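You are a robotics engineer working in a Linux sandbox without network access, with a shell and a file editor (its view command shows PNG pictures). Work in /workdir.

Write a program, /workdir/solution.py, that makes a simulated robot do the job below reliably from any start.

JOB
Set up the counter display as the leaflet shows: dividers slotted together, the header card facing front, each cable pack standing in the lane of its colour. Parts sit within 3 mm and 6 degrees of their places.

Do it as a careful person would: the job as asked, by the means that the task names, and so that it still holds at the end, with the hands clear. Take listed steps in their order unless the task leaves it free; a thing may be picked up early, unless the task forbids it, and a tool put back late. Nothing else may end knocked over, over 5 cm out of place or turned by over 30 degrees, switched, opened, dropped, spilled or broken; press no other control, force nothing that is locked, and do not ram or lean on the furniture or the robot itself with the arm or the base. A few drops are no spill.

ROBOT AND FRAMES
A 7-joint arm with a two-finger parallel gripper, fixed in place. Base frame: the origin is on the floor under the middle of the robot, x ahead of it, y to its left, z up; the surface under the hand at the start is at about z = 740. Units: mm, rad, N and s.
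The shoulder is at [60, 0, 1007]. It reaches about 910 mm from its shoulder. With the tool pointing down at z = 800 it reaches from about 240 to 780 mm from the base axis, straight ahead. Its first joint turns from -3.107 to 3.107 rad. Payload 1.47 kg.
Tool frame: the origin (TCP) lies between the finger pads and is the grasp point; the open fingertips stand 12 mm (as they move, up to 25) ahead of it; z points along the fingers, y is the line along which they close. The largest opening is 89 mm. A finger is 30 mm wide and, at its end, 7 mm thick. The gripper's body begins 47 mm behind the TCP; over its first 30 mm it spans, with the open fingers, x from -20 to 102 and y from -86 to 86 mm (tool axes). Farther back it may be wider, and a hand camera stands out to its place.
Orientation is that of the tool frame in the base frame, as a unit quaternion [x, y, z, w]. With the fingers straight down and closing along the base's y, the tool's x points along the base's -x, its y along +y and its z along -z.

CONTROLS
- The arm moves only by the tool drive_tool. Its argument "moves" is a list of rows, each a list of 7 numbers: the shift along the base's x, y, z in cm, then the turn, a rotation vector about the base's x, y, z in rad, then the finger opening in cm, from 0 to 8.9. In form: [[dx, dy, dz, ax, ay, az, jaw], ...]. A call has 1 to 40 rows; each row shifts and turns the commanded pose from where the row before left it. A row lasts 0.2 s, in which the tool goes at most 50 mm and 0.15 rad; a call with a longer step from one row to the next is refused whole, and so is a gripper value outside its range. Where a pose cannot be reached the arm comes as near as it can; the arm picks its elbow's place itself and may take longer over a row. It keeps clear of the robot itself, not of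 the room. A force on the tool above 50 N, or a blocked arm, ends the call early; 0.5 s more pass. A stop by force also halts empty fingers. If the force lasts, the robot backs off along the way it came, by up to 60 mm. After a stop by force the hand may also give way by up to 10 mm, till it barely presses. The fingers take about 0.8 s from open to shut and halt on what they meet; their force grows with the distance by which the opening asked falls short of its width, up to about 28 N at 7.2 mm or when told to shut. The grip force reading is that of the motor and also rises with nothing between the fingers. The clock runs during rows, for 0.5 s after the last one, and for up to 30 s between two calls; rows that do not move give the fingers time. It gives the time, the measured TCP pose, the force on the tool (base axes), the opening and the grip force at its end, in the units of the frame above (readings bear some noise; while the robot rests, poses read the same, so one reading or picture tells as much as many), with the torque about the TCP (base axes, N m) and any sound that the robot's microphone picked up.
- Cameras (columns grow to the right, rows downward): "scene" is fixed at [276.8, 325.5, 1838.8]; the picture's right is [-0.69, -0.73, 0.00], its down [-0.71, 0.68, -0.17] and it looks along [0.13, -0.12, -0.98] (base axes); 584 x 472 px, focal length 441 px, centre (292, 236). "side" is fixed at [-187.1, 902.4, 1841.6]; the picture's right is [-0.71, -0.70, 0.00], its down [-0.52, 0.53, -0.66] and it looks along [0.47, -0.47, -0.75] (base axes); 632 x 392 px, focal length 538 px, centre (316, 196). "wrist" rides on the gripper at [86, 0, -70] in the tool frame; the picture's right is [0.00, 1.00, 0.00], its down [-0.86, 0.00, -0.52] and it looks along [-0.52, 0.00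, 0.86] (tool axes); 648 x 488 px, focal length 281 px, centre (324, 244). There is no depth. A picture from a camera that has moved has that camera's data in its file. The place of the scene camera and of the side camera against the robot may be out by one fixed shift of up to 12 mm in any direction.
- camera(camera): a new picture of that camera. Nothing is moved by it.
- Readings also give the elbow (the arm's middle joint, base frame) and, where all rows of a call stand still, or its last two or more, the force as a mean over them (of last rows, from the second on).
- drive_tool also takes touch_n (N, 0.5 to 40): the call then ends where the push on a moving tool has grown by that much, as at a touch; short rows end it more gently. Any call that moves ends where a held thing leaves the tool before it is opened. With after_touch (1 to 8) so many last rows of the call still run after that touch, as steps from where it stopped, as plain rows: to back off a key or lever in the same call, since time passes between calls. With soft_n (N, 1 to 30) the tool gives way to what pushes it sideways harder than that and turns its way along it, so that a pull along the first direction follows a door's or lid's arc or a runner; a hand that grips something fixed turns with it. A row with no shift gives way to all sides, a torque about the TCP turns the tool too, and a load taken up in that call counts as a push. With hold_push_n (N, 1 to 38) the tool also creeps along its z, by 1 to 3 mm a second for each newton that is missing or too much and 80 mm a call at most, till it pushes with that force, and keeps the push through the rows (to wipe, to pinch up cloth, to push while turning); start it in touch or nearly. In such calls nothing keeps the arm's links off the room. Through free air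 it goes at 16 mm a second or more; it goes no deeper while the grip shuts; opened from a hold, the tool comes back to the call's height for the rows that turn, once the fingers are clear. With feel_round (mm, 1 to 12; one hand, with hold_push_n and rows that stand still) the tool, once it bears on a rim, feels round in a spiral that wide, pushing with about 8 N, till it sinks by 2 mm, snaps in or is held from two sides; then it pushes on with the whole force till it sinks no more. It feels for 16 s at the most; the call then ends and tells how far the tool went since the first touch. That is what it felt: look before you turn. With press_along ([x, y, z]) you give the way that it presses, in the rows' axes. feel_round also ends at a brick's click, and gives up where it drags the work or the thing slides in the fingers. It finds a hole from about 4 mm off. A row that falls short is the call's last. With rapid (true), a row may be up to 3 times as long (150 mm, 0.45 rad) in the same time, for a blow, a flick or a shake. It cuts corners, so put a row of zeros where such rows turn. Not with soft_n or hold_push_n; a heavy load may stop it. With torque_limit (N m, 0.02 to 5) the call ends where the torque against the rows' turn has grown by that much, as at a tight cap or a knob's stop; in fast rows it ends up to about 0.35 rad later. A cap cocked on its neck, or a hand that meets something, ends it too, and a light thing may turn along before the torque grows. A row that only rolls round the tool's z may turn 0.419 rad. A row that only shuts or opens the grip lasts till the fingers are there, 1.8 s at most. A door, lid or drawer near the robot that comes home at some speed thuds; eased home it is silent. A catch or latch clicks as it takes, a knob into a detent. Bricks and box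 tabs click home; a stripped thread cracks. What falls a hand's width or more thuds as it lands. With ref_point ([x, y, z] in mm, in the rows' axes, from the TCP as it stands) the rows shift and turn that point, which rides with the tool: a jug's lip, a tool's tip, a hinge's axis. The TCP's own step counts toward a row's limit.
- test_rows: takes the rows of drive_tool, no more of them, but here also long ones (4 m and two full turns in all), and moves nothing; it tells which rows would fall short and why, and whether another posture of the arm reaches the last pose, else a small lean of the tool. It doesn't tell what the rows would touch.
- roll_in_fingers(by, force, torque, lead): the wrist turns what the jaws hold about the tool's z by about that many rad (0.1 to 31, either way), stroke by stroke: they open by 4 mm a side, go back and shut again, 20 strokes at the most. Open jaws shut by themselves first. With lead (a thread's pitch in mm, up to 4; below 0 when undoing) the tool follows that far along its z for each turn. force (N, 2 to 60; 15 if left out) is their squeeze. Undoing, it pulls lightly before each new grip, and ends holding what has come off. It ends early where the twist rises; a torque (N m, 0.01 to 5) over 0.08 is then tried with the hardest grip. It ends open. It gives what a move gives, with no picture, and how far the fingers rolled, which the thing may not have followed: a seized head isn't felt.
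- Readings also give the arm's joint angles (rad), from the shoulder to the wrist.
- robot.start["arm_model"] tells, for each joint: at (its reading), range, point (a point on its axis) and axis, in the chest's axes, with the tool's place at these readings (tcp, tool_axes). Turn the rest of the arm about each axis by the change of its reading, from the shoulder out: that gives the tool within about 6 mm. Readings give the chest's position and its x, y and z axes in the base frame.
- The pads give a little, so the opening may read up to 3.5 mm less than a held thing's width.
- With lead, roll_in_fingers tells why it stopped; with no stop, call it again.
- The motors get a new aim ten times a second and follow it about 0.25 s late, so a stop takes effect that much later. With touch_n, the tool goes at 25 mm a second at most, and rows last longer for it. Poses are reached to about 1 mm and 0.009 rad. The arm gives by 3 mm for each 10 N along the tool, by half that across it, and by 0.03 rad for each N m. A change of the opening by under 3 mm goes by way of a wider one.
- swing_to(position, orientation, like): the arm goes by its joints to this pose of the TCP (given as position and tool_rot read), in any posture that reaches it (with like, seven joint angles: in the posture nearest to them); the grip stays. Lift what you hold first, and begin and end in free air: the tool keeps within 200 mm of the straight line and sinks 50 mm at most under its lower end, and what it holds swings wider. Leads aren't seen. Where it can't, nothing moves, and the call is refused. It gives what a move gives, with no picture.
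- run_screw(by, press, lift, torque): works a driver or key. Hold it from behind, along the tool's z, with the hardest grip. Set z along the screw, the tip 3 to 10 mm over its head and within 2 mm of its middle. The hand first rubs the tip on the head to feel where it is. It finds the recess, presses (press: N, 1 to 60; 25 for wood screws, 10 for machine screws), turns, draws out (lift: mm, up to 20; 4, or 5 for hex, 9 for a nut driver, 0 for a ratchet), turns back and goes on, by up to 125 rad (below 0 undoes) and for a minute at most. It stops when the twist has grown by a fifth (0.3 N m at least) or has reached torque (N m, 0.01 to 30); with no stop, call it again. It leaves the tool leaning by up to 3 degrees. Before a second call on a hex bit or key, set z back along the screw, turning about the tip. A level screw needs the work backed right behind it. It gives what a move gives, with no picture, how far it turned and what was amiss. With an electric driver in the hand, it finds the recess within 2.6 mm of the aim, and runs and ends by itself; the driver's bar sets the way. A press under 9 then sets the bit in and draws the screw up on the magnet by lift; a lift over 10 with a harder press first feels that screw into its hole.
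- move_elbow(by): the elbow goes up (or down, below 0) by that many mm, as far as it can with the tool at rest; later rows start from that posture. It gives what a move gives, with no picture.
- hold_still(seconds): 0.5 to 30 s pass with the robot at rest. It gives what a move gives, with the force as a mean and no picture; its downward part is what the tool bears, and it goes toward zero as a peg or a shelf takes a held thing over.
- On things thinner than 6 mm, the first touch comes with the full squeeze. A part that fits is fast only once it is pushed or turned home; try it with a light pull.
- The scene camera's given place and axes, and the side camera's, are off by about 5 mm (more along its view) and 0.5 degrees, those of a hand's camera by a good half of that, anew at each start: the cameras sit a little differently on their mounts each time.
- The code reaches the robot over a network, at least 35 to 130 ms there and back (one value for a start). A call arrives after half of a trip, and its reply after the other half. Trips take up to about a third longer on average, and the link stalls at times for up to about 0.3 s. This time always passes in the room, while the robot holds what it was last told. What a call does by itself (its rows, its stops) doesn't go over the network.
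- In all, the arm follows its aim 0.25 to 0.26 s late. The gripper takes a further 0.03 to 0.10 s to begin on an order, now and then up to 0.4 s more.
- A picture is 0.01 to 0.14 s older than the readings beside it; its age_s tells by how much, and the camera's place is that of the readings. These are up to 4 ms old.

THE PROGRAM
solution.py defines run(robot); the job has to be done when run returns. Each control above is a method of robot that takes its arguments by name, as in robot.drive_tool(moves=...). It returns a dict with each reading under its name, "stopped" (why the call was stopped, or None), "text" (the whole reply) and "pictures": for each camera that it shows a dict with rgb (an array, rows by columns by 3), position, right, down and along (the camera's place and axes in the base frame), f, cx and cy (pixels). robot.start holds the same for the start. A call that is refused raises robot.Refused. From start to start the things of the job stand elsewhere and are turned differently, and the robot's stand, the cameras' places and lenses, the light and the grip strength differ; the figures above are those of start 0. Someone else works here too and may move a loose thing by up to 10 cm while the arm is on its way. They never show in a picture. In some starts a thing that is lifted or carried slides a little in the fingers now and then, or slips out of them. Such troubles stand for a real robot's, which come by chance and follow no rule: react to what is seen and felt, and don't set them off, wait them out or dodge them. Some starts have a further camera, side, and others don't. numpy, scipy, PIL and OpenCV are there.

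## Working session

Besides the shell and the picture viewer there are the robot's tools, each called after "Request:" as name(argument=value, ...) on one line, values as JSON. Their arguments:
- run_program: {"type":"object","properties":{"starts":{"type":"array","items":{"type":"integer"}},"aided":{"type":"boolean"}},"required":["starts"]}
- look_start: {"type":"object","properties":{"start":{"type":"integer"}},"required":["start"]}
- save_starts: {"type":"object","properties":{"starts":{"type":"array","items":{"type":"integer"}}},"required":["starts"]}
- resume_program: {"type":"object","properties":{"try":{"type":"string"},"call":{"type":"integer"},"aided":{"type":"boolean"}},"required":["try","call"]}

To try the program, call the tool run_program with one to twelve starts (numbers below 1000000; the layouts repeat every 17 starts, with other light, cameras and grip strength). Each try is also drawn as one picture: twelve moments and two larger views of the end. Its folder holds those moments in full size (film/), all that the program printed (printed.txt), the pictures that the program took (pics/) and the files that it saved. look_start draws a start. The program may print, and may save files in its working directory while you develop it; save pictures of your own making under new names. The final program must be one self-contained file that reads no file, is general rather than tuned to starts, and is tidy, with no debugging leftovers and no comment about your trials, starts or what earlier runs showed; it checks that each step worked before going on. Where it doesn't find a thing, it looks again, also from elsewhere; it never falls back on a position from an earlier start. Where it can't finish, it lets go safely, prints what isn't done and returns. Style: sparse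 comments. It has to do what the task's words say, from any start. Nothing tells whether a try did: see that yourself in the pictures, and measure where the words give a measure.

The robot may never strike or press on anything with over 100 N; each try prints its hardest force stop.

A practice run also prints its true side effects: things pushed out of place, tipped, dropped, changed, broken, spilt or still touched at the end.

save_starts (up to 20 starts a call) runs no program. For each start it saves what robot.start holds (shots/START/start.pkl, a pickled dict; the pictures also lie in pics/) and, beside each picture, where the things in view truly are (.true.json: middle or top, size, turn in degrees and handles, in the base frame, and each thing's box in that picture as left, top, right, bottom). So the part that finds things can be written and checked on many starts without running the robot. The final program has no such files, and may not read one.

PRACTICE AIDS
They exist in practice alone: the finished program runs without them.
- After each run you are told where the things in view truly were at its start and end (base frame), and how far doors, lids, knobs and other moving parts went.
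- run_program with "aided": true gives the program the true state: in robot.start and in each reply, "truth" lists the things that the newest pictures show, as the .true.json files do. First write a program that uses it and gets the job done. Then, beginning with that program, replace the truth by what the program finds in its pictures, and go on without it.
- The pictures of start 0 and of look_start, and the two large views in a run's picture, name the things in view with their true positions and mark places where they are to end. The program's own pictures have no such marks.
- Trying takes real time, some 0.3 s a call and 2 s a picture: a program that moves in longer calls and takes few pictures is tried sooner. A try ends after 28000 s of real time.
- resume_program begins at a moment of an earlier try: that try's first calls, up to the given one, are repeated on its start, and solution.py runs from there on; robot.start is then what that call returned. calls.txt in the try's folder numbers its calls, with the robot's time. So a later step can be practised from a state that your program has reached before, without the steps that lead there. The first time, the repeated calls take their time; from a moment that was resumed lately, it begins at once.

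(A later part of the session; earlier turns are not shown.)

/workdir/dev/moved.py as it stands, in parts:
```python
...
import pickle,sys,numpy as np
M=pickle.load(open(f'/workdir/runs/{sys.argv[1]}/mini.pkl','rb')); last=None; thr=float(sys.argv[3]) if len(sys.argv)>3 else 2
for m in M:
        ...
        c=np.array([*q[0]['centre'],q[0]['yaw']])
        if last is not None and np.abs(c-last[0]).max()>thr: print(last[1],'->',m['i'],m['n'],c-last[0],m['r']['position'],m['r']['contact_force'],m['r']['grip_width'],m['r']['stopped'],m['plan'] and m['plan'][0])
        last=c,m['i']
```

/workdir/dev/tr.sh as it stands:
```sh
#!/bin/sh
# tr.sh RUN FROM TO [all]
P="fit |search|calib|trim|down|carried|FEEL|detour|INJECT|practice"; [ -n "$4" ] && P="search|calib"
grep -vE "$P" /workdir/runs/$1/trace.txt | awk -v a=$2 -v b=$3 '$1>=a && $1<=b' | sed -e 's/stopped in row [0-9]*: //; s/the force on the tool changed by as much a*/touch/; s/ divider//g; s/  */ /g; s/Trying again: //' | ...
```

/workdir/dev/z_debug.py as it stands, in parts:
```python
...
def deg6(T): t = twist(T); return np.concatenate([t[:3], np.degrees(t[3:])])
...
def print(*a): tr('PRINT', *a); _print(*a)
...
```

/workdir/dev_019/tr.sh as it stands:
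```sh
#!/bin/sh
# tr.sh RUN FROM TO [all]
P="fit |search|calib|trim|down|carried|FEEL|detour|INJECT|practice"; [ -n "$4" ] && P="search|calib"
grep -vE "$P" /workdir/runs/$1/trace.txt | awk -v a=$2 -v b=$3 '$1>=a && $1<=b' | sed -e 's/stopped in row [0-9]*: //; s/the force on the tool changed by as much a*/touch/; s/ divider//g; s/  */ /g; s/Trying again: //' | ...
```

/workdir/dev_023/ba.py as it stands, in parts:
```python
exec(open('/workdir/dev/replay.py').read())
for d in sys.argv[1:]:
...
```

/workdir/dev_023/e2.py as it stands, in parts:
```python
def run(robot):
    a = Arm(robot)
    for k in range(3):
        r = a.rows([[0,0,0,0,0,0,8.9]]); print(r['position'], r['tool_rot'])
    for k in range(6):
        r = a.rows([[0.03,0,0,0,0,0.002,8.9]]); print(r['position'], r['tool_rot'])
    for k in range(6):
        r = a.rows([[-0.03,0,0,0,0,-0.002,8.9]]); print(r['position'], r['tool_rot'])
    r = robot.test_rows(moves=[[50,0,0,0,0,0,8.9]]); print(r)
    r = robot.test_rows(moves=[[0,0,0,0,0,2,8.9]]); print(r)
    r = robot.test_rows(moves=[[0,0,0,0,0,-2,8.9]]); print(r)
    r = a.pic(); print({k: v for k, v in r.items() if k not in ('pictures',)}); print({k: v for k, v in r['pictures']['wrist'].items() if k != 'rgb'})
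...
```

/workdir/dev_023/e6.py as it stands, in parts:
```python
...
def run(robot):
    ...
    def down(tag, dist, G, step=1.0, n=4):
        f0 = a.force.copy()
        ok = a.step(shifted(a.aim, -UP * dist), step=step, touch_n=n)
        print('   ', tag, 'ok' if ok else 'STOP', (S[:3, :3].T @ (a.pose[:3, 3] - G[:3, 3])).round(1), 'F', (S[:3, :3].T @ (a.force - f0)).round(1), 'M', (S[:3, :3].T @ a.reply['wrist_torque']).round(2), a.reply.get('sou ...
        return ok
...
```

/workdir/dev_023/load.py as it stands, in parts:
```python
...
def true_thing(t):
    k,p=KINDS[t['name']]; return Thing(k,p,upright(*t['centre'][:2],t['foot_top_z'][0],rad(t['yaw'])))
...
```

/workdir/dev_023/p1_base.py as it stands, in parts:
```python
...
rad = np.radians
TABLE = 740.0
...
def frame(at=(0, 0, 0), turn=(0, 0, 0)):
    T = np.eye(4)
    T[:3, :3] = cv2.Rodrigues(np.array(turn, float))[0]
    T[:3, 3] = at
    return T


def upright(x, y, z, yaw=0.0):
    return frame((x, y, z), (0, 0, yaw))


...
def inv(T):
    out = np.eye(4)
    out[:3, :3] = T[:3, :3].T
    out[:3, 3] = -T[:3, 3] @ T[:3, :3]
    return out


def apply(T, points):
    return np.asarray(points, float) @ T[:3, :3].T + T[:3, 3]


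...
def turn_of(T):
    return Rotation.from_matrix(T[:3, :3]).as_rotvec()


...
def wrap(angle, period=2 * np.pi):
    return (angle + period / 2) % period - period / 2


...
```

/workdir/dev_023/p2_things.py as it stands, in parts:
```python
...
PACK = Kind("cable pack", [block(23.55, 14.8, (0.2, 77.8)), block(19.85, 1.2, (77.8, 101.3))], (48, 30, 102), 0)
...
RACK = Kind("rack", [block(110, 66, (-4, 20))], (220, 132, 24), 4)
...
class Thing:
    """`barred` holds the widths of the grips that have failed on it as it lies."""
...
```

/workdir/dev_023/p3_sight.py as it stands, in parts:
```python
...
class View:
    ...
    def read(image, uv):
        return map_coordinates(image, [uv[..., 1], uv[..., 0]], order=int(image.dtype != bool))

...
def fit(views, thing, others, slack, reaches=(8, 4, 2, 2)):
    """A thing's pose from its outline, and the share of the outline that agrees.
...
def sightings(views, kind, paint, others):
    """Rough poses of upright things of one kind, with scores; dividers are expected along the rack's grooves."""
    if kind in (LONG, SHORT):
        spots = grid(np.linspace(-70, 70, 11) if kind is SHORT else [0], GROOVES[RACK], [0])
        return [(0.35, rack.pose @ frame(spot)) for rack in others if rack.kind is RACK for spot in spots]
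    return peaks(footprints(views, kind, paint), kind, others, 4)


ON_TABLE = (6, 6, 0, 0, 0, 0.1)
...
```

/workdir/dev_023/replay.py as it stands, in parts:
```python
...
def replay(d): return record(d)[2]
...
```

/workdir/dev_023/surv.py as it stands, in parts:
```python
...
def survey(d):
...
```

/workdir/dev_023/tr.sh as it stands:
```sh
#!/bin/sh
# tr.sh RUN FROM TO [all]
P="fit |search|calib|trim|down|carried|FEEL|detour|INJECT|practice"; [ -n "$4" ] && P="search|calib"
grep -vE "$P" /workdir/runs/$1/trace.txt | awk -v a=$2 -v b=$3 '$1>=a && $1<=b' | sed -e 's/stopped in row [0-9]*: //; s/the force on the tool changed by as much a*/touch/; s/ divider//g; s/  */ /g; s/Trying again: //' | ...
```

```bash
cd /workdir && cat > dev/t22.py <<'EOF'
exec(open('/workdir/dev/surv.py').read())
names=sorted({os.path.basename(p)[3:-4] for p in glob.glob('/tmp/sv_*')}|{os.path.basename(p) for p in glob.glob('/workdir/runs/024_*')})
for d in names[int(sys.argv[1])::2]:
    V,th,T=survey(d); L=[true_thing(t) for t in T if t['name']=='long divider']
    if not L: print(d,'no truth'); continue
    L=L[0]
    def err(p): e=deg6(inv(L.pose)@p); return np.array([e[0],e[1],wrap(e[5],180)]).round(1)
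    sc,p=sightings(V,RACK,'wood',th)[0]
    out=[]
    for y in (0,-15,15):
        q,s=fit(V,Thing(RACK,'wood',p@frame((0,y,0))),th,ON_TABLE); out+=[err(q),round(s,2)]
    print(d,round(sc,2),err(p),'|',*out)
EOF
(python dev/t22.py 0 > /tmp/o0 & python dev/t22.py 1 > /tmp/o1; wait); sort /tmp/o0 /tmp/o1 | sed 's/  */ /g; s/_start/:/'
```

```text
007:17 0.7 [2.5 0. 0.2] | [-0.6 0.1 -0.3] 0.54 [-0.7 17.3 0.7] 0.24 [ -0.4 -17.6 -0.3] 0.57
007:19 0.75 [ 0. -2.5 0.2] | [-0.6 0.1 -0. ] 0.7 [-0.6 0.1 -0. ] 0.69 [ -0.6 -18.2 -0. ] 0.64
007:20 0.66 [ 2.1 -1.4 -1.8] | [-0.4 0.2 -0.1] 0.67 [-0.4 0.2 -0.1] 0.67 [ -0.4 -18.4 -0.1] 0.63
007:22 0.64 [ 0.4 0.4 -1.8] | [-0.7 0.8 0.2] 0.63 [-0.7 0.8 0.2] 0.63 [ -0.6 -17.8 0.1] 0.56
007:24 0.74 [0. 0. 0.2] | [-0.1 0.3 -0.2] 0.6 [-0.1 18.6 -0. ] 0.31 [ -0. -17.7 0. ] 0.49
007:25 0.77 [ 2.5 -2.5 0.2] | [0.4 0.2 0.1] 0.76 [0.4 0.2 0.1] 0.76 [ 0.2 -18.4 0.1] 0.48
007:27 0.72 [3.9 0.4 2.5] | [1.9 0.9 0. ] 0.75 [ 1.9 21.2 -0.2] 0.21 [ 1.8 -17.5 0.1] 0.52
007:30 0.79 [ 0. -2.5 0.2] | [-0.3 -0.4 -0.1] 0.79 [-0.1 17.4 0.1] 0.37 [ -0.2 -18.2 -0.2] 0.6
007:33 0.58 [-1.4 -1.4 -1.8] | [-0.3 1.6 -0.2] 0.63 [-0.3 1.6 -0.2] 0.63 [ -0.2 -16.8 -0.1] 0.58
012:34 0.71 [ 2.5 -2.5 0.2] | [ 0.3 -0.2 0.1] 0.63 [ 0.3 -0.2 0.1] 0.63 [ 0.3 -18.6 0.1] 0.63
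012:43 0.75 [ 2.5 -2.5 0.2] | [-0.1 -0.1 -0.1] 0.72 [-0.1 -0.1 -0.1] 0.72 [ -0.1 -18.6 -0. ] 0.6
012:44 0.69 [ 0.4 -3.2 2.5] | [-0.1 -0.1 0.1] 0.66 [-0.1 -0.1 0.1] 0.66 [ -0.1 -19.1 -0.1] 0.68
012:49 0.64 [ 0.4 -3.2 2.5] | [ 0.1 -0.2 0.1] 0.59 [ 0.1 -0.2 0.1] 0.59 [ 0.1 -18.7 0.1] 0.42
013:19 0.74 [ 2.5 -2.5 0.2] | [-1. -0.1 0.1] 0.68 [-1. -0.1 0.1] 0.68 [ -1. -18.4 0. ] 0.62
013:28 0.74 [ 2.5 -2.5 0.2] | [-0. -0. 0.1] 0.61 [-0. -0. 0.1] 0.61 [ 0. -18.3 0.1] 0.63
013:33 0.6 [ 0.4 -6.7 -1.8] | [-0.2 0.2 0.2] 0.65 [-0.2 0.2 0.2] 0.65 [ -0.1 -18.7 0.3] 0.63
013:34 0.71 [ 2.5 -2.5 0.2] | [-0.1 -0. 0.1] 0.6 [-0.1 -0. 0.1] 0.6 [ -0. -18.4 0.2] 0.7
013:37 0.7 [ 2.1 -1.4 -1.8] | [-0.3 -0.1 0. ] 0.65 [-0.3 -0.1 0. ] 0.64 [ -0.2 -18.3 0. ] 0.55
013:44 0.71 [ 2.1 -1.4 -1.8] | [ 0.2 0.2 -0. ] 0.71 [ 0.2 0.2 -0. ] 0.71 [ 0.2 -18.4 -0.2] 0.59
013:49 0.65 [ 2.1 -1.4 -1.8] | [-0. 0.9 -0.2] 0.6 [-0. 1. -0.2] 0.6 [ 0. -17.4 -0.1] 0.49
014:19 0.76 [ 0. -2.5 0.2] | [-1.2 -0.3 0. ] 0.62 [-1.2 -0.3 0. ] 0.62 [ -1.2 -18.5 0. ] 0.55
014:23 0.61 [ 0.4 -1.1 -1.8] | [-1. 0.5 0.1] 0.58 [-1. 0.5 0.1] 0.58 [ -0.8 -17.7 0. ] 0.64
014:33 0.63 [ 0.4 -3.2 -1.8] | [-1.1 1.8 0. ] 0.55 [-1.1 1.8 0. ] 0.55 [ -1.2 -17. -0. ] 0.58
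014:34 0.72 [ 0. -2.5 0.2] | [-0.8 0.4 -0. ] 0.6 [-0.8 0.4 -0. ] 0.61 [ -0.8 -17.7 -0. ] 0.69
014:37 0.68 [ 0.4 0.4 -1.8] | [-0.7 1.1 -0.2] 0.62 [-0.8 1.1 -0.2] 0.61 [ -0.9 -17.3 -0.2] 0.54
014:44 0.72 [0.4 0.4 2.5] | [0.1 0.5 0.2] 0.7 [0.1 0.4 0.2] 0.71 [ 0.1 -18.3 -0. ] 0.59
015:40 0.66 [ 2.1 -2.8 -1.8] | [-0. 0.4 -0. ] 0.62 [-0. 0.4 -0. ] 0.62 [ 0. -17.7 -0.2] 0.69
015:52 0.75 [0. 0. 0.2] | [-1. 0.8 0. ] 0.53 [-0.9 17.8 0.2] 0.22 [ -0.9 -17.6 -0.1] 0.61
015:55 0.68 [ 0.4 0.4 -1.8] | [-0.9 1.8 -0. ] 0.56 [-0.9 1.8 -0. ] 0.56 [ -0.9 -16.8 -0.1] 0.35
015:56 0.68 [ 0.4 -3.2 2.5] | [0.2 0.9 0.2] 0.67 [0.2 0.9 0.2] 0.67 [ 0.3 -17.6 0.3] 0.67
015:58 0.75 [0. 0. 0.2] | [-0.7 1. -0.1] 0.62 [-0.8 18.9 -0. ] 0.26 [ -0.9 -17.4 0. ] 0.57
015:59 0.73 [0. 0. 0.2] | [-0.8 0.9 -0.1] 0.46 [-1. 18.4 -0.1] 0.19 [ -0.9 -17.9 -0.1] 0.55
015:62 0.64 [0. 0. 0.2] | [-1.2 1.2 -0.1] 0.59 [-1.2 1.2 -0.1] 0.59 [ -1.3 -17.1 -0. ] 0.67
015:63 0.7 [ 0.4 -3.2 2.5] | [-1.8 0.1 0.1] 0.59 [-1.8 0.1 0.1] 0.59 [ -1.7 -18.2 0.1] 0.59
015:64 0.77 [ 0. -2.5 0.2] | [-0.6 0. 0.1] 0.67 [-0.6 0. 0.1] 0.66 [ -0.5 -18. 0.1] 0.61
015:65 0.72 [ 0. -2.5 0.2] | [-0.6 0.3 0.2] 0.5 [-0.6 0.3 0.2] 0.5 [ -0.6 -18.3 -0. ] 0.54
016:68 0.72 [ 0. -2.5 0.2] | [-0.9 -0. -0. ] 0.57 [-0.9 -0. -0. ] 0.57 [ -0.8 -18.2 -0.1] 0.57
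016:70 0.76 [ 0. -2.5 0.2] | [-0.6 0. 0. ] 0.66 [-0.6 0. 0. ] 0.66 [ -0.5 -18.2 0. ] 0.66
016:71 0.7 [ 2.1 -1.4 2.5] | [-1.3 1.4 0. ] 0.69 [-1.3 1.5 0. ] 0.69 [ -1.3 -17.4 0.3] 0.34
016:75 0.72 [0. 0. 0.2] | [-1.3 0.5 0.1] 0.48 [-1.4 18.1 0.2] 0.23 [ -1.4 -18.1 -0. ] 0.53
017:87 0.76 [ 0. -2.5 0.2] | [-0.8 -0.5 0.1] 0.64 [-0.8 -0.4 0.1] 0.64 [ -0.8 -18.8 0.1] 0.59
017:92 0.77 [0. 0. 0.2] | [-0.6 0.2 -0. ] 0.68 [-0.6 18.4 -0.1] 0.3 [ -0.7 -18. -0.1] 0.6
017:97 0.67 [-1.4 -1.4 2.5] | [-1.3 1.2 0.1] 0.51 [-1.3 1.2 0.1] 0.51 [ -1.3 -17.5 0. ] 0.59
018:102 0.71 [ 0. -2.5 0.2] | [-1.5 0.5 0.1] 0.61 [-1.5 0.5 0.1] 0.61 [ -1.5 -17.9 0.1] 0.71
018:104 0.71 [0. 0. 0.2] | [-1.5 0.5 0. ] 0.6 [-1.5 0.5 0. ] 0.59 [ -1.3 -17.7 -0.2] 0.6
018:106 0.66 [-1.4 -1.4 2.5] | [-1.2 1.9 -0. ] 0.54 [-1.2 2. -0.1] 0.55 [ -1.1 -16. -0.2] 0.53
018:108 0.63 [ 0.4 -1.1 -1.8] | [-0.4 1.5 -0.5] 0.53 [-0.4 1.5 -0.5] 0.54 [ -0.7 -17.1 -0.3] 0.57
018:109 0.75 [0. 0. 0.2] | [-0.8 0.4 0. ] 0.63 [-0.4 18.8 0.2] 0.24 [ -0.5 -18.1 -0.1] 0.54
018:110 0.75 [0. 0. 0.2] | [-0.6 1.3 0. ] 0.63 [-0.8 22.9 0. ] 0.27 [ -0.8 -17.3 -0.1] 0.53
018:112 0.74 [0.4 0.4 2.5] | [-0.3 0.1 0.1] 0.7 [-0.3 0.1 0.1] 0.7 [ -0.2 -18. 0. ] 0.58
018:113 0.69 [ 0. -2.5 0.2] | [-1.2 0.7 -0.1] 0.5 [-1.2 0.7 -0. ] 0.5 [ -1.2 -17.5 -0.1] 0.64
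024:164 0.72 [ 2.5 -2.5 0.2] | [-0.2 0.7 0.1] 0.52 [-0.2 0.7 0.1] 0.52 [ -0.3 -17.7 0.1] 0.52
024:165 0.64 [ 0.4 0.4 -1.8] | [-0.8 1.4 -0.2] 0.63 [-0.8 1.4 -0.2] 0.63 [ -0.8 -16.7 -0.2] 0.64
024:166 0.76 [0. 0. 0.2] | [-0.9 0.2 0.1] 0.62 [-0.7 23.5 -0.1] 0.29 [ -0.8 -18.2 -0. ] 0.63
024:167 0.71 [0. 0. 0.2] | [-0.7 0.1 0. ] 0.64 [-1. 18.2 0.5] 0.23 [ -0.7 -18.3 0.1] 0.62
024:168 0.67 [ 0.4 -3.2 2.5] | [-0. 0.7 0.2] 0.54 [-0. 0.8 0.2] 0.54 [ 0.1 -17.1 -0.1] 0.63
024:169 0.62 [ -3.2 -10.3 -6.1] | [ -1.1 -16.8 -0. ] 0.61 [-1.3 1.4 -0. ] 0.54 [ -1. -16.8 -0. ] 0.6
024:175 0.67 [ 0.4 -3.2 2.5] | [-1.4 0.6 -0.1] 0.58 [-1.5 0.6 -0.1] 0.58 [ -1.3 -17.6 -0.2] 0.63
024:176 0.67 [ 0.4 -4.6 -1.8] | [-0.4 -0.4 0.2] 0.66 [-0.4 -0.4 0.2] 0.66 [ -0.3 -18.4 0.2] 0.67
```

```bash
cd /workdir && sh dev/tr.sh 024_start168 46 200 all | grep -v "fit .* pack" | head -60; cat > dev/mini.py <<'EOF'
"""mini.py RUN A B NAME..: per-call readings with the truth of some things"""
import pickle,sys,numpy as np
M=pickle.load(open(f'/workdir/runs/{sys.argv[1]}/mini.pkl','rb'))
for m in M:
    if int(sys.argv[2])<=m['i']<=int(sys.argv[3]) and m['n']!='camera':
        r=m['r']; k=m['k']
        T=[[int(v) for v in (*q['centre'],q['yaw'],q['tilt'])] for n in sys.argv[4:] for q in sorted([q for q in r.get('truth') or [] if n in q['name']],key=lambda q:np.linalg.norm(np.subtract(q['centre'],r['position'])))[:1]]
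        print(m['i'],m['n'][:5],len(k.get('moves',[])),k.get('touch_n',''),r['position'],r['contact_force'],r['wrist_torque'],r['grip_width'],(r['stopped'] or '')[18:40],*T)
EOF
python dev/mini.py 024_start168 122 146 stand card | sed 's/, / /g'
```

```text
46 PLAN header card | header card [585. 373. 832.] tilts 10 10 w 3 to [318. 486. 831.] [0. 0. 1.]
50 fit header card 0.83 [-0.6 1.6 0. 0.7 0. -0. ]
53 trim [ 0.2 -0.3 0.2 -0.1 0.2 0.2]
54 held 2.70 [ 0.3 -0.1 -0.1 -0.3 0.2 0. ]
58 carried 129
59 fit stand 0.96 [0.1 0.2 0. 0. 0. 0. ]
61 fit stand 0.98 [-0.9 -0.4 0. -0. -0. -0. ]
62 trim [ 0.2 0.2 -0.9 -0.2 0.1 -0. ]
78 down [ 0.4 -0.3 0.2 -0.2 -0.1 -0.3] [-0.7 -0.3 0.2] [ 1. 1. -2.]
79 stop: touch [ 0.3 -0.5 0.7] [318.5 486. 943.6]
81 fit stand 1.00 [ 0.4 0.4 0. 0. -0. -0. ]
86 trim [-0. 1.1 -0.3 0.4 0.1 -0.3]
102 down [-0. 0.2 0.5 -0. 0. -0.2] [-0.2 0.5 -0.7] [-2. -1. -2.]
103 stop: touch [0. 0.3 0.4] [318.2 485.5 943.8]
105 fit stand 0.98 [-0.8 0.3 0. -0. 0. 0. ]
110 trim [ 0.7 0.5 -0.4 0.4 -0.1 -0.2]
126 down [-0. 0.4 0.9 0.1 -0.1 -0. ] [-0.9 0.6 -0.2] [-1. 1. 3.]
127 stop: touch [ 0.2 -0.4 0.6] [319.1 486.3 943.9]
129 fit stand 0.98 [ 0.2 -0.1 0. 0. 0. -0. ]
130 trim [ 0.3 0.1 0.2 -0. -0.1 0. ]
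143 CATCH [ 0.1 0.8 8.6 0. 0.2 -0. ] [ 0.4 -1.3 4.5] [-11. 3. 1.]
144 stop: the held thing left the tool; the commande [-0.2 -0.6 -0.2] [319.5 487.3 980.6]
144 PRINT the part slipped out.
146 seated [-2.3 1.6 67.6 0.1 0.5 -0. ] w 0.00
164 fit stand 0.14 [ 5.7 18.6 0. 0. -0. -5.6]
164 LOCATE header card 4 0.40 [352.6 484.4 874.8] up [ 1. 0. 100.] TRUE [ 0.4 0.6 -43.8] 2
180 LOCATE header card 4 0.45 [353.3 484.5 827.7] up [ 0. 2. 100.] TRUE [-0.3 0.5 3.3] 2
180 fit stand 0.16 [ 5.7 18.6 0. 0. -0. -5.6]
193 fit stand 0.21 [ 5.5 28.9 0. 0. -0. -1.7]
193 fit stand 0.43 [ -7. -36.6 0. -0. 0. -5.4]
193 fit stand 0.28 [ 0.1 -2. 0. 0. 0. -0.2]
193 fit stand 0.69 [-0.2 -0.3 0. 0. 0. 0.5]
193 fit stand 0.69 [-0.1 0. 0. 0. 0. -0.1]
193 PLAN header card | header card [353. 485. 828.] tilts 10 10 w 3 to [356. 485. 832.] [0. 0. 1.]
196 fit header card 0.80 [-1. 0.6 0.1 0.2 -0. 0.1]
199 trim [-0.5 -0.5 -0.3 0.3 0. 0. ]
200 held 2.90 [-0.4 -0.3 -0.5 -0.1 -0. -0. ]
122 drive 2 12 [318.5 486.3 954.6] [0.4 1.1 -0.4] [0.02 -0.02 0.02] 2.8  [275 475 769 -75 0] [318 486 842 -75 0]
123 drive 2 12 [318.9 486.4 952.3] [0.6 0.6 0.1] [-0.01 -0.02 0.04] 2.8  [275 475 769 -75 0] [318 486 840 -75 0]
124 drive 2 12 [318.7 486.4 949.1] [-0.5 0.0 -0.6] [-0.03 0.01 -0.01] 2.8  [275 475 769 -75 0] [318 486 837 -75 1]
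125 drive 2 12 [318.8 486.5 947.0] [-0.2 -0.1 -0.6] [-0.02 0.01 0.02] 2.8  [275 475 769 -75 0] [318 486 835 -75 1]
126 drive 2 12 [318.7 486.6 945.9] [-0.9 0.6 -0.2] [-0.01 0.01 0.03] 2.8  [275 475 769 -75 0] [318 486 834 -75 1]
127 drive 30 5 [319.1 486.3 943.9] [0.2 -0.4 0.6] [-0.02 -0.01 0.0] 2.8 the force on the tool  [275 475 769 -75 0] [318 487 831 -75 0]
128 drive 6  [318.5 486.1 984.9] [0.0 -0.2 -0.3] [0.0 -0.03 0.02] 2.8  [275 475 769 -75 0] [318 487 873 -75 0]
130 drive 1 4 [319.7 486.6 985.2] [0.1 1.2 -0.2] [0.0 0.0 -0.03] 2.8  [275 475 769 -75 0] [319 486 873 -75 1]
131 drive 2 12 [319.6 486.6 982.7] [-0.2 0.8 -0.6] [0.06 -0.01 0.01] 2.8  [275 475 769 -75 0] [319 486 870 -75 1]
132 drive 2 12 [319.6 486.7 980.6] [-1.0 1.1 0.4] [-0.01 -0.02 -0.01] 2.8  [275 475 769 -75 0] [319 486 868 -75 1]
133 drive 2 12 [319.6 486.9 978.8] [-0.3 2.0 2.4] [-0.05 -0.03 0.03] 2.8  [276 473 769 -75 0] [319 485 866 -75 1]
134 drive 3 12 [319.6 486.0 973.3] [0.1 -0.3 0.5] [-0.03 -0.03 0.06] 2.8  [278 468 769 -76 0] [320 482 861 -76 3]
135 drive 1 12 [319.2 486.5 973.8] [0.5 -0.6 0.0] [-0.09 -0.02 0.0] 2.8  [278 468 769 -76 0] [320 483 861 -76 3]
136 drive 3 12 [319.5 486.7 969.3] [0.1 -0.3 0.1] [-0.03 -0.04 -0.01] 2.8  [278 468 769 -76 0] [320 483 856 -76 3]
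137 drive 2 12 [319.3 486.9 967.9] [-0.1 -0.9 -0.6] [0.04 0.01 -0.03] 2.8  [278 468 769 -76 0] [320 482 855 -76 3]
138 drive 2 12 [320.0 485.8 965.8] [-0.1 -0.2 -0.4] [0.09 0.04 -0.02] 2.8  [278 468 769 -76 0] [320 482 853 -76 3]
139 drive 3 12 [319.8 486.2 963.3] [0.5 0.2 -0.3] [-0.01 0.01 -0.01] 2.8  [278 468 769 -76 0] [320 482 850 -76 3]
140 drive 3 12 [319.7 486.5 959.4] [-0.1 0.5 -0.6] [0.0 0.03 -0.03] 2.3  [278 468 769 -76 0] [320 482 846 -76 3]
141 drive 2 12 [319.4 486.4 958.4] [0.9 0.3 0.7] [-0.03 -0.05 0.0] 3.1  [278 468 769 -76 0] [320 482 845 -76 3]
142 drive 3 12 [319.6 485.8 955.9] [0.6 -1.6 2.8] [0.0 0.01 -0.02] 2.5  [278 468 769 -76 0] [320 482 843 -76 3]
143 drive 3 12 [320.5 486.0 953.6] [0.4 -1.3 4.5] [-0.11 0.03 0.01] 3.0  [278 468 769 -76 0] [321 482 840 -76 3]
144 drive 4  [319.5 487.3 980.6] [-0.2 -0.6 -0.2] [0.04 -0.04 0.02] 0.0 the held thing left th [312 478 769 -81 0] [353 485 831 -81 2]
145 drive 1  [319.6 487.2 980.6] [0.1 0.8 -0.2] [0.0 0.01 0.01] 0.0  [312 478 769 -81 0] [353 485 831 -81 2]
146 drive 1  [319.6 487.2 980.6] [-0.6 0.7 -0.4] [0.01 0.01 0.01] 0.0  [312 478 769 -81 0] [353 485 831 -81 2]
```

```bash
cd /workdir && python dev/mini.py 024_start168 54 62 card | sed 's/, / /g'; sh dev/tr.sh 024_start175 130 701 | grep -vE "stop: touch|held|INSPECT.*True" | cut -c1-150
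```

```text
54 drive 1  [585.3 372.4 913.3] [1.4 0.0 0.0] [0.04 -0.02 0.02] 2.7  [586 374 831 -45 1]
55 drive 4  [585.1 372.2 943.6] [0.7 -0.7 0.3] [0.01 0.02 0.0] 4.7  [586 373 831 -45 1]
56 drive 8  [573.0 363.2 1039.3] [0.9 0.6 -0.9] [0.0 -0.01 0.01] 2.8  [574 365 927 -45 1]
57 swing 0  [457.0 452.7 1042.4] [-0.4 0.6 0.1] [-0.03 0.0 0.02] 2.8  [459 451 930 -60 2]
58 swing 0  [317.5 484.6 1038.9] [-1.5 0.0 -0.9] [0.01 -0.03 0.02] 2.8  [318 485 927 -75 0]
60 drive 5  [320.1 484.7 985.5] [-0.6 0.7 0.5] [0.01 0.02 -0.01] 2.8  [319 485 873 -75 0]
62 drive 1 4 [318.7 485.6 984.1] [-0.7 -0.5 0.6] [-0.03 0.01 0.01] 2.8  [318 486 872 -75 0]
139 seated [-0.1 -0.8 0.2 -0.2 0. -0.3] w 38.70
142 PLAN orange pack, back row | orange cable pack [560. 286. 791.] tilts 11 11 w 40 to [374. 574. 795.] [-0. -0. 1.]
161 seated [-1.4 0.1 0.1 -0.2 0.5 -0.2] w 39.20
164 PLAN yellow pack, back row | yellow cable pack [370. 310. 791.] tilts 11 11 w 40 to [312. 471. 795.] [-0. -0. 1.]
175 PRINT the part slipped out.
177 seated [ 50.7 107.5 130.8 11.7 13.3 152.1] w 27.60
195 LOCATE yellow cable pack 4 0.75 [402.6 441.4 756.4] up [ 7. 100. -1.] TRUE [-0.6 -0.4 -1.4] 90
211 LOCATE yellow cable pack 4 0.79 [402.4 441.1 755.5] up [ 0. 100. -0.] TRUE [-0.4 -0.1 -0.5] 90
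211 LOCATE blue cable pack 4 0.92 [476.2 412.3 771.2] up [-0. 95. 32.] TRUE [-0.2 -0.3 -1.2] 71
227 LOCATE blue cable pack 4 0.97 [476.3 411.9 771. ] up [ 1. 94. 33.] TRUE [-0.3 0.1 -1. ] 71
227 REVIEW yellow cable pack [402.4 441.1 755.5] up [ 0. 100. -0.] TRUE [-0.4 -0.1 -0.5] 90
227 REVIEW blue cable pack [476.3 411.9 771. ] up [ 1. 94. 33.] TRUE [-0.3 0.1 -1. ] 71
227 PLAN yellow pack, back row | yellow cable pack [612. 205. 791.] tilts 11 11 w 40 to [311. 472. 795.] [0. 0. 1.]
251 seated [-0.7 0.2 0.4 -0. -0.1 -0.1] w 39.00
261 PLAN red pack, front row | red cable pack [471. 298. 791.] tilts 11 11 w 40 to [317. 397. 795.] [-0. -0. 1.]
281 seated [-0.7 0.2 0.4 0.1 0. 0. ] w 39.00
284 PLAN orange pack, front row | orange cable pack [262. 281. 792.] tilts 11 11 w 40 to [411. 551. 795.] [-0. -0. 1.]
306 seated [ 0.3 0.9 -0.1 0.1 -0.3 -0.1] w 39.40
309 PLAN aside table | yellow cable pack [402. 441. 755.] tilts 0 90 w 48 to [380. 330. 791.] [0. 0. 1.]
315 PRINT the hand met something near the yellow cable pack.
331 REVIEW yellow cable pack [402.7 441.3 756.6] up [ 0. 100. -0.] TRUE [-0.7 -0.3 -1.6] 90
331 REVIEW blue cable pack [476.4 412.2 771.9] up [-1. 95. 33.] TRUE [-0.4 -0.2 -1.9] 71
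331 PLAN aside table | yellow cable pack [403. 441. 757.] tilts 0 0 w 0 to [283. 234. 755.] [ 0. 1. -0.]
339 DRAGGED [-120. -207.8 -0. ] [283.6 236.9 794.1] [-0.7 2.6 4. ]
355 REVIEW yellow cable pack [287.7 244.2 755.8] up [ 0. 100. -0.] TRUE [-0.7 -0.2 -0.8] 90
355 REVIEW blue cable pack [476.4 412.2 771.9] up [-1. 95. 33.] TRUE [-0.4 -0.2 -1.9] 71
355 PLAN aside table | yellow cable pack [288. 244. 756.] tilts 0 90 w 48 to [300. 270. 791.] [0. 0. 1.]
373 seated [ 0.4 0. 1. 0.2 -0.1 -0.1] w 47.20
392 REVIEW blue cable pack [476.4 412.2 771.9] up [-1. 95. 33.] TRUE [-0.4 -0.2 -1.9] 71
392 PLAN yellow pack, front row | yellow cable pack [299. 270. 792.] tilts 11 11 w 40 to [348. 448. 795.] [0. 0. 1.]
416 seated [-0.5 0.7 0.4 -0.1 0.3 -0.1] w 39.20
419 PLAN aside table | blue cable pack [476. 412. 772.] tilts 4 75 w 48 to [400. 230. 791.] [0. 0. 1.]
436 seated [-0.1 0.3 0.8 -0.1 0.1 0.1] w 47.10
454 PLAN blue pack, front row | blue cable pack [401. 229. 792.] tilts 11 11 w 40 to [379. 491. 795.] [-0. -0. 1.]
466 PRINT the part slipped out.
468 seated [ 80.2 125.1 79.8 10.1 8.1 91.6] w 27.90
486 LOCATE blue cable pack 4 0.97 [515.1 337.7 764.8] up [-100. 0. -0.] TRUE [-0.1 0.3 -0.8] 90
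502 LOCATE blue cable pack 4 0.95 [514.7 337.4 764.4] up [-100. 0. -0.] TRUE [ 0.3 0.6 -0.4] 90
544 REVIEW blue cable pack [514.7 337.4 764.4] up [-100. 0. -0.] TRUE [ 0.3 0.6 -0.4] 90
544 PLAN aside table | blue cable pack [515. 337. 764.] tilts 15 75 w 30 to [460. 290. 791.] [0. 0. 1.]
561 seated [ 0.6 -0.3 0.2 -0.3 0. -0. ] w 29.50
579 PLAN blue pack, front row | blue cable pack [460. 291. 792.] tilts 11 11 w 40 to [367. 474. 795.] [-0. -0. 1.]
598 CATCH [-0.5 2.7 8.6 1.4 0.2 0.1] [1.1 0.5 0.2] [-4. -7. 5.]
607 CATCH [ 0. 0.7 9.6 0.2 -0.1 0.1] [0.3 0. 0.7] [-5. -5. 2.]
609 PRINT the stand is not where it was.
620 seated [ 101.5 181.9 -0.8 -0. -0.2 -140.6] w 39.30
638 PLAN blue pack, front row | blue cable pack [466. 291. 792.] tilts 0 0 w 40 to [357. 478. 795.] [0. 0. 1.]
655 CATCH [ 1.5 -0.6 46.9 0.2 0.1 -0.2] [-0.5 0.8 1.5] [-1. 4. 2.]
659 CATCH [ 2.6 -1.7 46.8 0.2 0.2 0.1] [-1.1 0. 1.9] [ 1. 9. -5.]
663 CATCH [ 6.5 -2.1 46.9 0. -0.1 -0.2] [ 0. -0.3 2.4] [-1. 9. -4.]
667 CATCH [ 5.7 -3.8 46.9 -0. 0.1 -0. ] [-0.9 -0.3 0.6] [-4. 8. -3.]
671 CATCH [ 5. -1.3 46.7 -0.1 -0. 0.1] [-0.1 -0.7 1.3] [-7. 5. 0.]
675 CATCH [ 4.2 -2.8 46.9 -0.1 -0.1 -1.4] [-0.2 0.1 1.2] [-1. 6. -1.]
679 CATCH [ 7.3 -3.1 46.7 0.1 -0.3 2.1] [ 0. -0.5 1.9] [-3. 7. 0.]
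683 CATCH [ 5.7 -5.2 46.9 -0.4 -0.2 -0.6] [-0.4 0. 1.7] [-4. 1. -1.]
687 CATCH [ 5. -1.4 46.9 -0.2 -0.2 -0.2] [ 0.1 -0.5 2. ] [-3. 5. 0.]
691 CATCH [ 4.6 -3. 47. -0.1 -0.4 -0.4] [ 0.1 -0.5 1.6] [-9. 6. 2.]
692 PRINT the blue cable pack does not go in.
701 PRINT CUT OFF
701 time 884.39 111.44
```

```bash
cd /workdir && grep "fit stand" runs/024_start175/trace.txt | awk '$1>300' | sed 's/  */ /g; s/fit stand//' | head -32 | paste - - ; grep -h "fit stand" runs/022_*/trace.txt runs/024_start16[4567]/trace.txt | awk '{b=int($4*10); h[b]++} END{for(i=0;i<=10;i++) printf "%d:%d ", i,h[i]}'; echo; for d in runs/022_* runs/024_start16[4567]; do echo $d $(grep -h "fit stand" $d/trace.txt | awk '$4<0.62 {printf "%s:%s ", $1,$4}' | cut -c1-200) $(grep -h "BELIEF STAND" $d/trace.txt); done
```

```text
302  0.81 [-0.5 0.8 0. 0. -0. 0.2]	331  0.65 [-0.2 0.5 -0. -0. -0. -0.1]
406  0.30 [-1.7 -2.6 0. -0. 0. -1.8]	408  0.32 [-5.1 -0.4 0. 0. 0. 0.1]
486  0.00 [-1.6 0.2 0. -0. -0. -0. ]	502  0.00 [-1.6 0.2 0. -0. -0. -0. ]
515  0.00 [-5.4 0.5 0. 0. 0. 0.2]	515  0.00 [ 0.7 -0.2 0. -0. -0. -0.3]
515  0.00 [ 5.4 1.5 0. 0. -0. -0.5]	515  0.00 [0. 0. 0. 0. 0. 0.]
515  0.00 [0. 0. 0. 0. 0. 0.]	515  0.00 [0. 0. 0. 0. 0. 0.]
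515  0.00 [0. 0. 0. 0. 0. 0.]	515  0.01 [-0.2 -3.9 0. 0. 0. -3.1]
515  0.00 [0. 0. 0. 0. 0. 0.]	515  0.00 [-1.5 -3.6 0. 0. 0. 0.5]
515  0.08 [1.8 2.6 0. 0. 0. 0.2]	530  0.00 [-4.4 0.2 0. 0. -0. 0.1]
530  0.00 [-0.3 -0.2 0. -0. -0. -0.1]	530  0.00 [ 3.1 0. 0. -0. -0. 0.1]
530  0.00 [0. 0. 0. 0. 0. 0.]	530  0.00 [0. 0. 0. 0. 0. 0.]
530  0.00 [0. 0. 0. 0. 0. 0.]	530  0.00 [0. 0. 0. 0. 0. 0.]
530  0.17 [ 2.2 10.7 0. 0. 0. -6. ]	530  0.00 [-0.3 0.3 0. 0. 0. -0.8]
530  0.00 [0. 0. 0. 0. 0. 0.]	530  0.00 [0. 0. 0. 0. 0. 0.]
544  0.33 [-19.8 0.4 0. 0. -0. 0. ]	544  0.65 [-1.7 -0.2 0. 0. 0. -0.1]
579  0.69 [ 0.3 0.3 -0. -0. -0. 0.1]	593  0.84 [-0.1 0.8 0. -0. 0. -0.2]
0:158 1:5 2:5 3:3 4:0 5:1 6:24 7:146 8:235 9:95 10:0 
runs/022_start140 228:0.02 275:0.04 275:0.04 288:0.04 288:0.02 288:0.32 214 BELIEF STAND [-16.5 -43.8]
runs/022_start141 110:0.00 152:0.00 152:0.00 165:0.00 165:0.00 500:0.61 96 BELIEF STAND [-17.9 54.8]
runs/022_start142 401:0.06 430:0.07 430:0.07 443:0.09 443:0.03 443:0.00 443:0.00 443:0.38 443:0.00 443:0.02 443:0.01 443:0.00 443:0.00 458:0.04 458:0.03 458:0.00 458:0.00 458:0.00 458:0.06 458:0.00 458:0.00 458:0.01 45 389 BELIEF STAND [-41.2 0.4]
runs/022_start143
runs/022_start144 411:0.01 446:0.02 446:0.02 459:0.06 459:0.02 459:0.00 459:0.00 459:0.00 459:0.00 459:0.00 459:0.00 459:0.00 459:0.00 473:0.04 473:0.00 473:0.00 473:0.00 473:0.00 473:0.00 473:0.00 473:0.00 397 BELIEF STAND [ 37.2 -38.1]
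runs/022_start145 58:0.00 45 BELIEF STAND [ 0.3 20.9]
runs/022_start146
runs/022_start147 149:0.02 198:0.03 198:0.03 211:0.08 211:0.09 211:0.27 134 BELIEF STAND [-58.6 -0.9]
runs/022_start148 573:0.04 602:0.03 602:0.03 615:0.00 615:0.00 615:0.00 615:0.00 615:0.00 615:0.00 615:0.26 615:0.00 615:0.00 615:0.02 630:0.02 630:0.00 630:0.00 630:0.00 630:0.00 630:0.00 630:0.00 630:0.00 630:0.11 558 BELIEF STAND [58.3 8.2]
runs/022_start149 227:0.00 269:0.14 269:0.14 282:0.17 282:0.19 214 BELIEF STAND [ 62.4 -28.5]
runs/022_start150 369:0.04 369:0.04 382:0.02 382:0.00 382:0.00 382:0.00 382:0.00 382:0.00 382:0.00 382:0.00 382:0.02 382:0.04 397:0.03 397:0.01 397:0.00 397:0.00 397:0.00 397:0.00 397:0.28 328 BELIEF STAND [ 96.5 -16.9]
runs/022_start151
runs/024_start164
runs/024_start165 305:0.53
runs/024_start166
runs/024_start167
```

```bash
cd /workdir && cat > dev/packs3.py <<'EOF'
exec(open('/workdir/dev/replay.py').read())
np.set_printoptions(precision=1)
def pose(r): return frame(r['position'],Rotation.from_quat(r['tool_rot']).as_rotvec())
rows=[]
for d in sys.argv[2:]:
    if not os.path.exists(d+'/mini.pkl'): continue
    M=pickle.load(open(d+'/mini.pkl','rb'))
    for i,m in enumerate(M[:-3]):
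        if m['plan'] and 'pack' in m['plan'][0] and m['hold'] is not None and M[i+1]['hold'] is None and m['r']['grip_width']>35:
            goal=m['plan'][1]; hold=m['hold']
            def tru(q):
                t=min([t for t in q['r']['truth'] if 'pack' in t['name']],key=lambda t:np.linalg.norm(np.subtract(t['centre'][:2],goal[:2,3])))
                p=apply(inv(goal),t['centre']); return np.array([p[0],p[1],wrap(t['yaw']-np.degrees(turn_of(goal)[2]),180),t['tilt'],p[2]-51])
            def bel(q): e=deg6(inv(goal@PACK.pivot)@pose(q['r'])@hold@PACK.pivot); return e[[0,1,5,2]]
            if np.abs(bel(m)).max()>8: continue
            st=[t for t in m['r']['truth'] if 'stand' in t['name']][0]; S=upright(*st['centre'][:2],TABLE,rad(st['yaw']))
            se=deg6(inv(S@inv(m['stand'])@goal)@goal)[[0,1,5]]
            if np.abs(se).max()>6: continue
            s=np.sign((inv(hold))[1,0]); sg=np.array([-s,-s,1,1,1])  # camera side = -y
            rows.append(dict(d=d[-3:],i=m['i'],var=m['plan'][4],se=se*sg[:3],b0=bel(M[i-1])*sg[:4],b1=bel(m)*sg[:4],b2=bel(M[i+1])*sg[:4],t0=tru(M[i-1])*sg,t1=tru(m)*sg,t2=tru(M[i+1])*sg,t3=tru(M[i+3])*sg,F=np.array(m['r']['contact_force'])@goal[:3,:3]))
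A={k:np.array([r[k] for r in rows]) for k in rows[0]}
def st(n,x): print(n.ljust(28),x.mean(0).round(2).tolist(),x.std(0).round(2).tolist())
print(len(rows))
st('goal vs true place',A['se']); st('belief at 32',A['b0']); st('belief at touch',A['b1']); st('true-belief at 32',A['t0'][:,[0,1,2,4]]-A['b0']); st('true-belief at touch',A['t1'][:,[0,1,2,4]]-A['b1']); st('open',A['t2']-A['t1']); st('tool at open',A['b2']-A['b1']); st('leave',A['t3']-A['t2']); st('end vs goal',A['t3']); st('end vs place',A['t3'][:,:3]+A['se'])
if sys.argv[1]=='v':
  for r in rows: print(r['d'],r['i'],*(' '.join(f'{v:4.1f}' for v in r[k][:n])+' |' for k,n in (('se',2),('b1',3),('t1',4),('t2',4),('t3',3))))
EOF
python dev/packs3.py v runs/024_*
```

```text
55
goal vs true place           [0.17, -0.22, 0.14] [0.36, 0.54, 0.23]
belief at 32                 [0.04, -0.05, -0.01, 32.13] [0.38, 0.43, 0.16, 0.67]
belief at touch              [-0.04, 0.01, -0.02, 0.0] [0.52, 0.5, 0.16, 0.94]
true-belief at 32            [-0.05, 0.52, -0.06, 0.1] [0.41, 0.78, 0.44, 0.98]
true-belief at touch         [-0.07, 0.47, -0.03, -0.01] [0.32, 0.79, 0.49, 0.94]
open                         [-0.01, -0.03, 0.15, -0.22, -0.0] [0.42, 0.41, 0.64, 0.41, 0.0]
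tool at open                 [-0.03, -0.04, 0.02, -0.19] [0.32, 0.28, 0.09, 0.44]
leave                        [0.0, 0.0, 0.0, 0.0, 0.0] [0.0, 0.0, 0.0, 0.0, 0.0]
end vs goal                  [-0.12, 0.45, 0.1, 0.0, -0.0] [0.65, 0.82, 0.73, 0.0, 0.14]
end vs place                 [0.04, 0.23, 0.24] [0.76, 1.02, 0.74]
164 116  0.1 -0.1 | -0.1 -0.3 -0.0 | -0.1  0.3 -0.1  0.0 | -0.1  0.3 -0.1  0.0 | -0.1  0.3 -0.1 |
164 144  0.0 -0.2 |  0.1  0.3  0.1 |  0.5  1.4 -0.1  0.0 |  0.5  1.4 -0.1  0.0 |  0.5  1.4 -0.1 |
164 170  0.4 -0.3 | -0.8 -0.8 -0.0 | -0.9 -0.6 -1.1  0.0 | -0.9 -0.6 -1.1  0.0 | -0.9 -0.6 -1.1 |
164 195 -0.1 -0.2 | -0.3  0.4 -0.1 |  0.2  0.3  0.8  0.0 |  0.2  0.3 -0.2  0.0 |  0.2  0.3 -0.2 |
164 319  0.2 -0.4 | -0.2  0.5  0.4 | -0.3 -2.2 -0.1  1.0 |  0.2 -0.8 -0.1  0.0 |  0.2 -0.8 -0.1 |
164 342 -0.0 -0.3 | -0.8  0.4 -0.0 | -0.7  1.3  0.1  0.0 | -0.7  1.3  0.1  0.0 | -0.7  1.3  0.1 |
164 365  0.2 -0.2 | -0.4 -0.0 -0.3 | -0.8  0.9 -0.0  0.0 | -0.8  0.9 -0.0  0.0 | -0.8  0.9 -0.0 |
164 427  0.1 -0.1 | -0.2 -0.1 -0.1 | -0.8  0.9  0.9  0.0 |  0.1  1.4  0.9  0.0 |  0.1  1.4  0.9 |
165 136 -0.5 -1.2 | -0.4 -0.3 -0.1 | -0.5  0.2 -0.2  0.0 | -0.5  0.2 -1.2  0.0 | -0.5  0.2 -1.2 |
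165 160 -0.1 -1.3 | -0.9 -0.2  0.0 | -0.6 -0.9 -0.2  1.0 | -1.4 -0.3  1.8  0.0 | -1.4 -0.3  1.8 |
165 187 -0.2 -0.2 | -0.1 -0.3 -0.1 | -0.2 -0.1 -0.2  1.0 | -0.2 -0.1 -1.2  0.0 | -0.2 -0.1 -1.2 |
165 213 -0.3 -1.5 | -0.6 -0.0  0.2 | -0.4 -0.8 -0.3  1.0 | -0.4 -0.8  0.7  0.0 | -0.4 -0.8  0.7 |
165 247  0.3 -1.2 | -1.1 -0.1  0.2 | -0.9  1.4 -0.3  0.0 | -0.9  1.4  0.7  0.0 | -0.9  1.4  0.7 |
165 271  0.1 -1.5 | -0.3 -0.9  0.2 |  0.2 -0.1 -0.3  0.0 |  0.2 -0.1 -0.3  0.0 |  0.2 -0.1 -0.3 |
165 345  0.2 -0.7 | -0.1 -0.1  0.0 |  0.6  1.0 -0.2  0.0 | -0.0  0.2 -0.2  0.0 | -0.0  0.2 -0.2 |
165 370 -0.2 -1.0 |  1.6 -0.0 -0.2 |  1.7  0.9 -0.4  1.0 |  2.5  0.3 -0.4  0.0 |  2.5  0.3 -0.4 |
165 400  1.0 -0.5 |  0.2 -0.4  0.1 |  0.4  1.9  1.7  0.0 |  0.4  1.9  1.7  0.0 |  0.4  1.9  1.7 |
166 110 -0.2  0.1 |  0.3 -0.5  0.1 |  0.3  0.7  0.6  0.0 |  0.3  0.7  0.6  0.0 |  0.3  0.7  0.6 |
166 132 -0.0 -0.8 |  0.1 -0.3  0.0 | -0.1  0.4  0.5  0.0 | -1.0  0.0  0.5  0.0 | -1.0  0.0  0.5 |
166 155 -0.6  0.2 | -0.3 -0.6  0.1 | -0.5 -0.6 -0.4  0.0 | -0.5 -0.6  0.6  0.0 | -0.5 -0.6  0.6 |
166 179  0.0 -0.2 | -0.1 -0.4 -0.1 | -0.0  0.4 -0.5  0.0 |  0.9  0.8 -0.5  0.0 |  0.9  0.8 -0.5 |
166 210  0.0 -0.2 |  1.0 -0.6 -0.0 |  0.7  0.9 -0.3  0.0 |  0.7  0.9 -0.3  0.0 |  0.7  0.9 -0.3 |
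166 232 -0.0 -0.5 |  0.0 -1.3 -0.1 | -0.1 -1.2 -0.4  0.0 | -0.5 -0.3 -0.4  0.0 | -0.5 -0.3 -0.4 |
166 259  0.1  0.2 |  0.9  0.3  0.2 |  0.8  1.1 -0.4  0.0 |  0.8  1.1 -0.4  0.0 |  0.8  1.1 -0.4 |
166 284  0.2 -0.3 | -0.0 -0.3  0.2 | -0.5  0.1  0.6  0.0 | -0.5  0.1  0.6  0.0 | -0.5  0.1  0.6 |
167 111 -0.3 -0.3 | -0.7  0.5 -0.2 | -0.6  1.8  0.6  0.0 |  0.3  0.7  0.6  0.0 |  0.3  0.7  0.6 |
167 134  0.1 -0.8 |  0.1  0.3  0.3 | -0.2  1.6  0.6  0.0 | -0.2  1.6  0.6  0.0 | -0.2  1.6  0.6 |
167 155  0.2  0.5 | -0.1 -0.5 -0.0 | -0.1 -0.2 -0.4  0.0 | -0.1 -0.2 -0.4  0.0 | -0.1 -0.2 -0.4 |
167 184 -0.1 -0.4 | -0.2  0.0 -0.1 | -0.9  1.0  0.5  0.0 | -0.9  1.0  0.5  0.0 | -0.9  1.0  0.5 |
167 214 -0.0 -0.1 | -0.3  0.7  0.1 | -0.2  1.5 -0.1  0.0 | -0.2  1.5 -0.1  0.0 | -0.2  1.5 -0.1 |
167 236 -0.1 -0.3 | -0.1  0.3 -0.3 | -0.5 -1.0 -0.4  1.0 | -0.5 -1.0 -2.4  0.0 | -0.5 -1.0 -2.4 |
167 260  0.3  0.1 |  0.1 -0.0 -0.0 |  0.6  1.1 -0.3  0.0 | -0.5  0.1 -0.3  0.0 | -0.5  0.1 -0.3 |
167 281  0.5  0.1 | -1.1  0.2 -0.1 | -1.9  0.5  0.6  0.0 | -0.9  0.5  0.6  0.0 | -0.9  0.5  0.6 |
168 272  0.6  0.2 | -0.0  0.3  0.2 | -0.1 -0.3 -0.1  1.0 | -0.1 -0.3  0.9  0.0 | -0.1 -0.3  0.9 |
168 343  0.2  0.1 | -0.4  0.4 -0.2 | -0.3  0.1 -0.0  1.0 | -0.1  1.0 -0.0  0.0 | -0.1  1.0 -0.0 |
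168 367 -0.3  0.5 |  0.2  0.1 -0.3 |  0.2  0.8 -1.0  1.0 | -0.9 -0.0 -0.0  0.0 | -0.9 -0.0 -0.0 |
168 397 -0.0  0.5 | -0.6  0.9  0.3 | -0.5  1.1 -0.1  1.0 | -0.5  1.1 -0.1  0.0 | -0.5  1.1 -0.1 |
168 429 -0.0 -0.4 |  0.2  0.2 -0.0 | -0.2  0.2 -0.2  0.0 | -0.2  0.2  0.8  0.0 | -0.2  0.2  0.8 |
168 456  0.4 -0.0 |  0.2  0.5  0.0 | -0.1  1.6  0.0  0.0 | -0.1  1.6  0.0  0.0 | -0.1  1.6  0.0 |
168 480  0.3  1.1 | -0.5 -0.6  0.2 | -0.6  0.3 -0.1  0.0 | -0.7 -0.7 -0.1  0.0 | -0.7 -0.7 -0.1 |
168 538 -0.1  0.6 |  0.0 -0.9 -0.0 | -0.6 -0.5 -0.1  0.0 | -0.6 -0.5 -0.1  0.0 | -0.6 -0.5 -0.1 |
175 115  1.1 -0.3 |  0.2 -0.1 -0.1 | -0.2  0.9 -0.7  1.0 | -0.2  0.9  0.3  0.0 | -0.2  0.9  0.3 |
175 139  0.7  0.6 |  0.1  0.6 -0.3 | -0.5  1.0 -0.6  0.0 | -0.5  1.0  0.4  0.0 | -0.5  1.0  0.4 |
175 161  1.0 -0.6 |  0.9 -0.3 -0.2 |  0.9  0.5 -0.7  0.0 |  0.1 -0.0  0.3  0.0 |  0.1 -0.0  0.3 |
175 251  0.4  0.4 | -0.7  0.2 -0.1 | -0.9 -0.6  0.3  0.0 | -0.9 -0.6  0.3  0.0 | -0.9 -0.6  0.3 |
175 281  0.3  0.7 |  0.6 -0.1  0.0 |  0.5  0.9 -0.6  0.0 |  0.5  0.9 -0.6  0.0 |  0.5  0.9 -0.6 |
175 306  0.5 -0.7 | -0.1 -0.8 -0.1 | -0.4 -0.9  0.3  1.0 | -0.4 -0.9  2.3  0.0 | -0.4 -0.9  2.3 |
176 114 -0.1 -0.3 |  0.9  0.8 -0.1 |  0.6  1.7 -0.1  0.0 |  0.6  1.7 -0.1  0.0 |  0.6  1.7 -0.1 |
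176 143  0.5 -0.4 |  0.7  1.0  0.1 |  0.6  1.8 -0.0  0.0 |  0.6  1.8 -0.0  0.0 |  0.6  1.8 -0.0 |
176 173  0.3  0.0 | -0.0  0.1 -0.2 | -0.4  0.5 -0.1  0.0 | -0.4  0.5 -0.1  0.0 | -0.4  0.5 -0.1 |
176 201  0.5 -0.4 |  0.2 -0.0 -0.0 |  0.3  0.1  0.0  0.0 |  0.3  0.1  0.0  0.0 |  0.3  0.1  0.0 |
176 235  0.8 -0.7 |  0.2 -0.0 -0.1 |  0.7 -0.9  0.1  0.0 |  0.7 -0.9  0.1  0.0 |  0.7 -0.9  0.1 |
176 259  0.3 -0.1 |  0.1  0.4 -0.2 |  0.5  0.7  0.0  0.0 |  0.5  0.7  0.0  0.0 |  0.5  0.7  0.0 |
176 283 -0.1  0.2 |  0.3  0.9 -0.3 |  0.3  1.9  0.1  0.0 |  0.3  1.9  0.1  0.0 |  0.3  1.9  0.1 |
176 305  0.5  0.3 |  0.2  1.0  0.2 |  0.2  1.7  0.1  0.0 |  0.2  1.7  0.1  0.0 |  0.2  1.7  0.1 |
```

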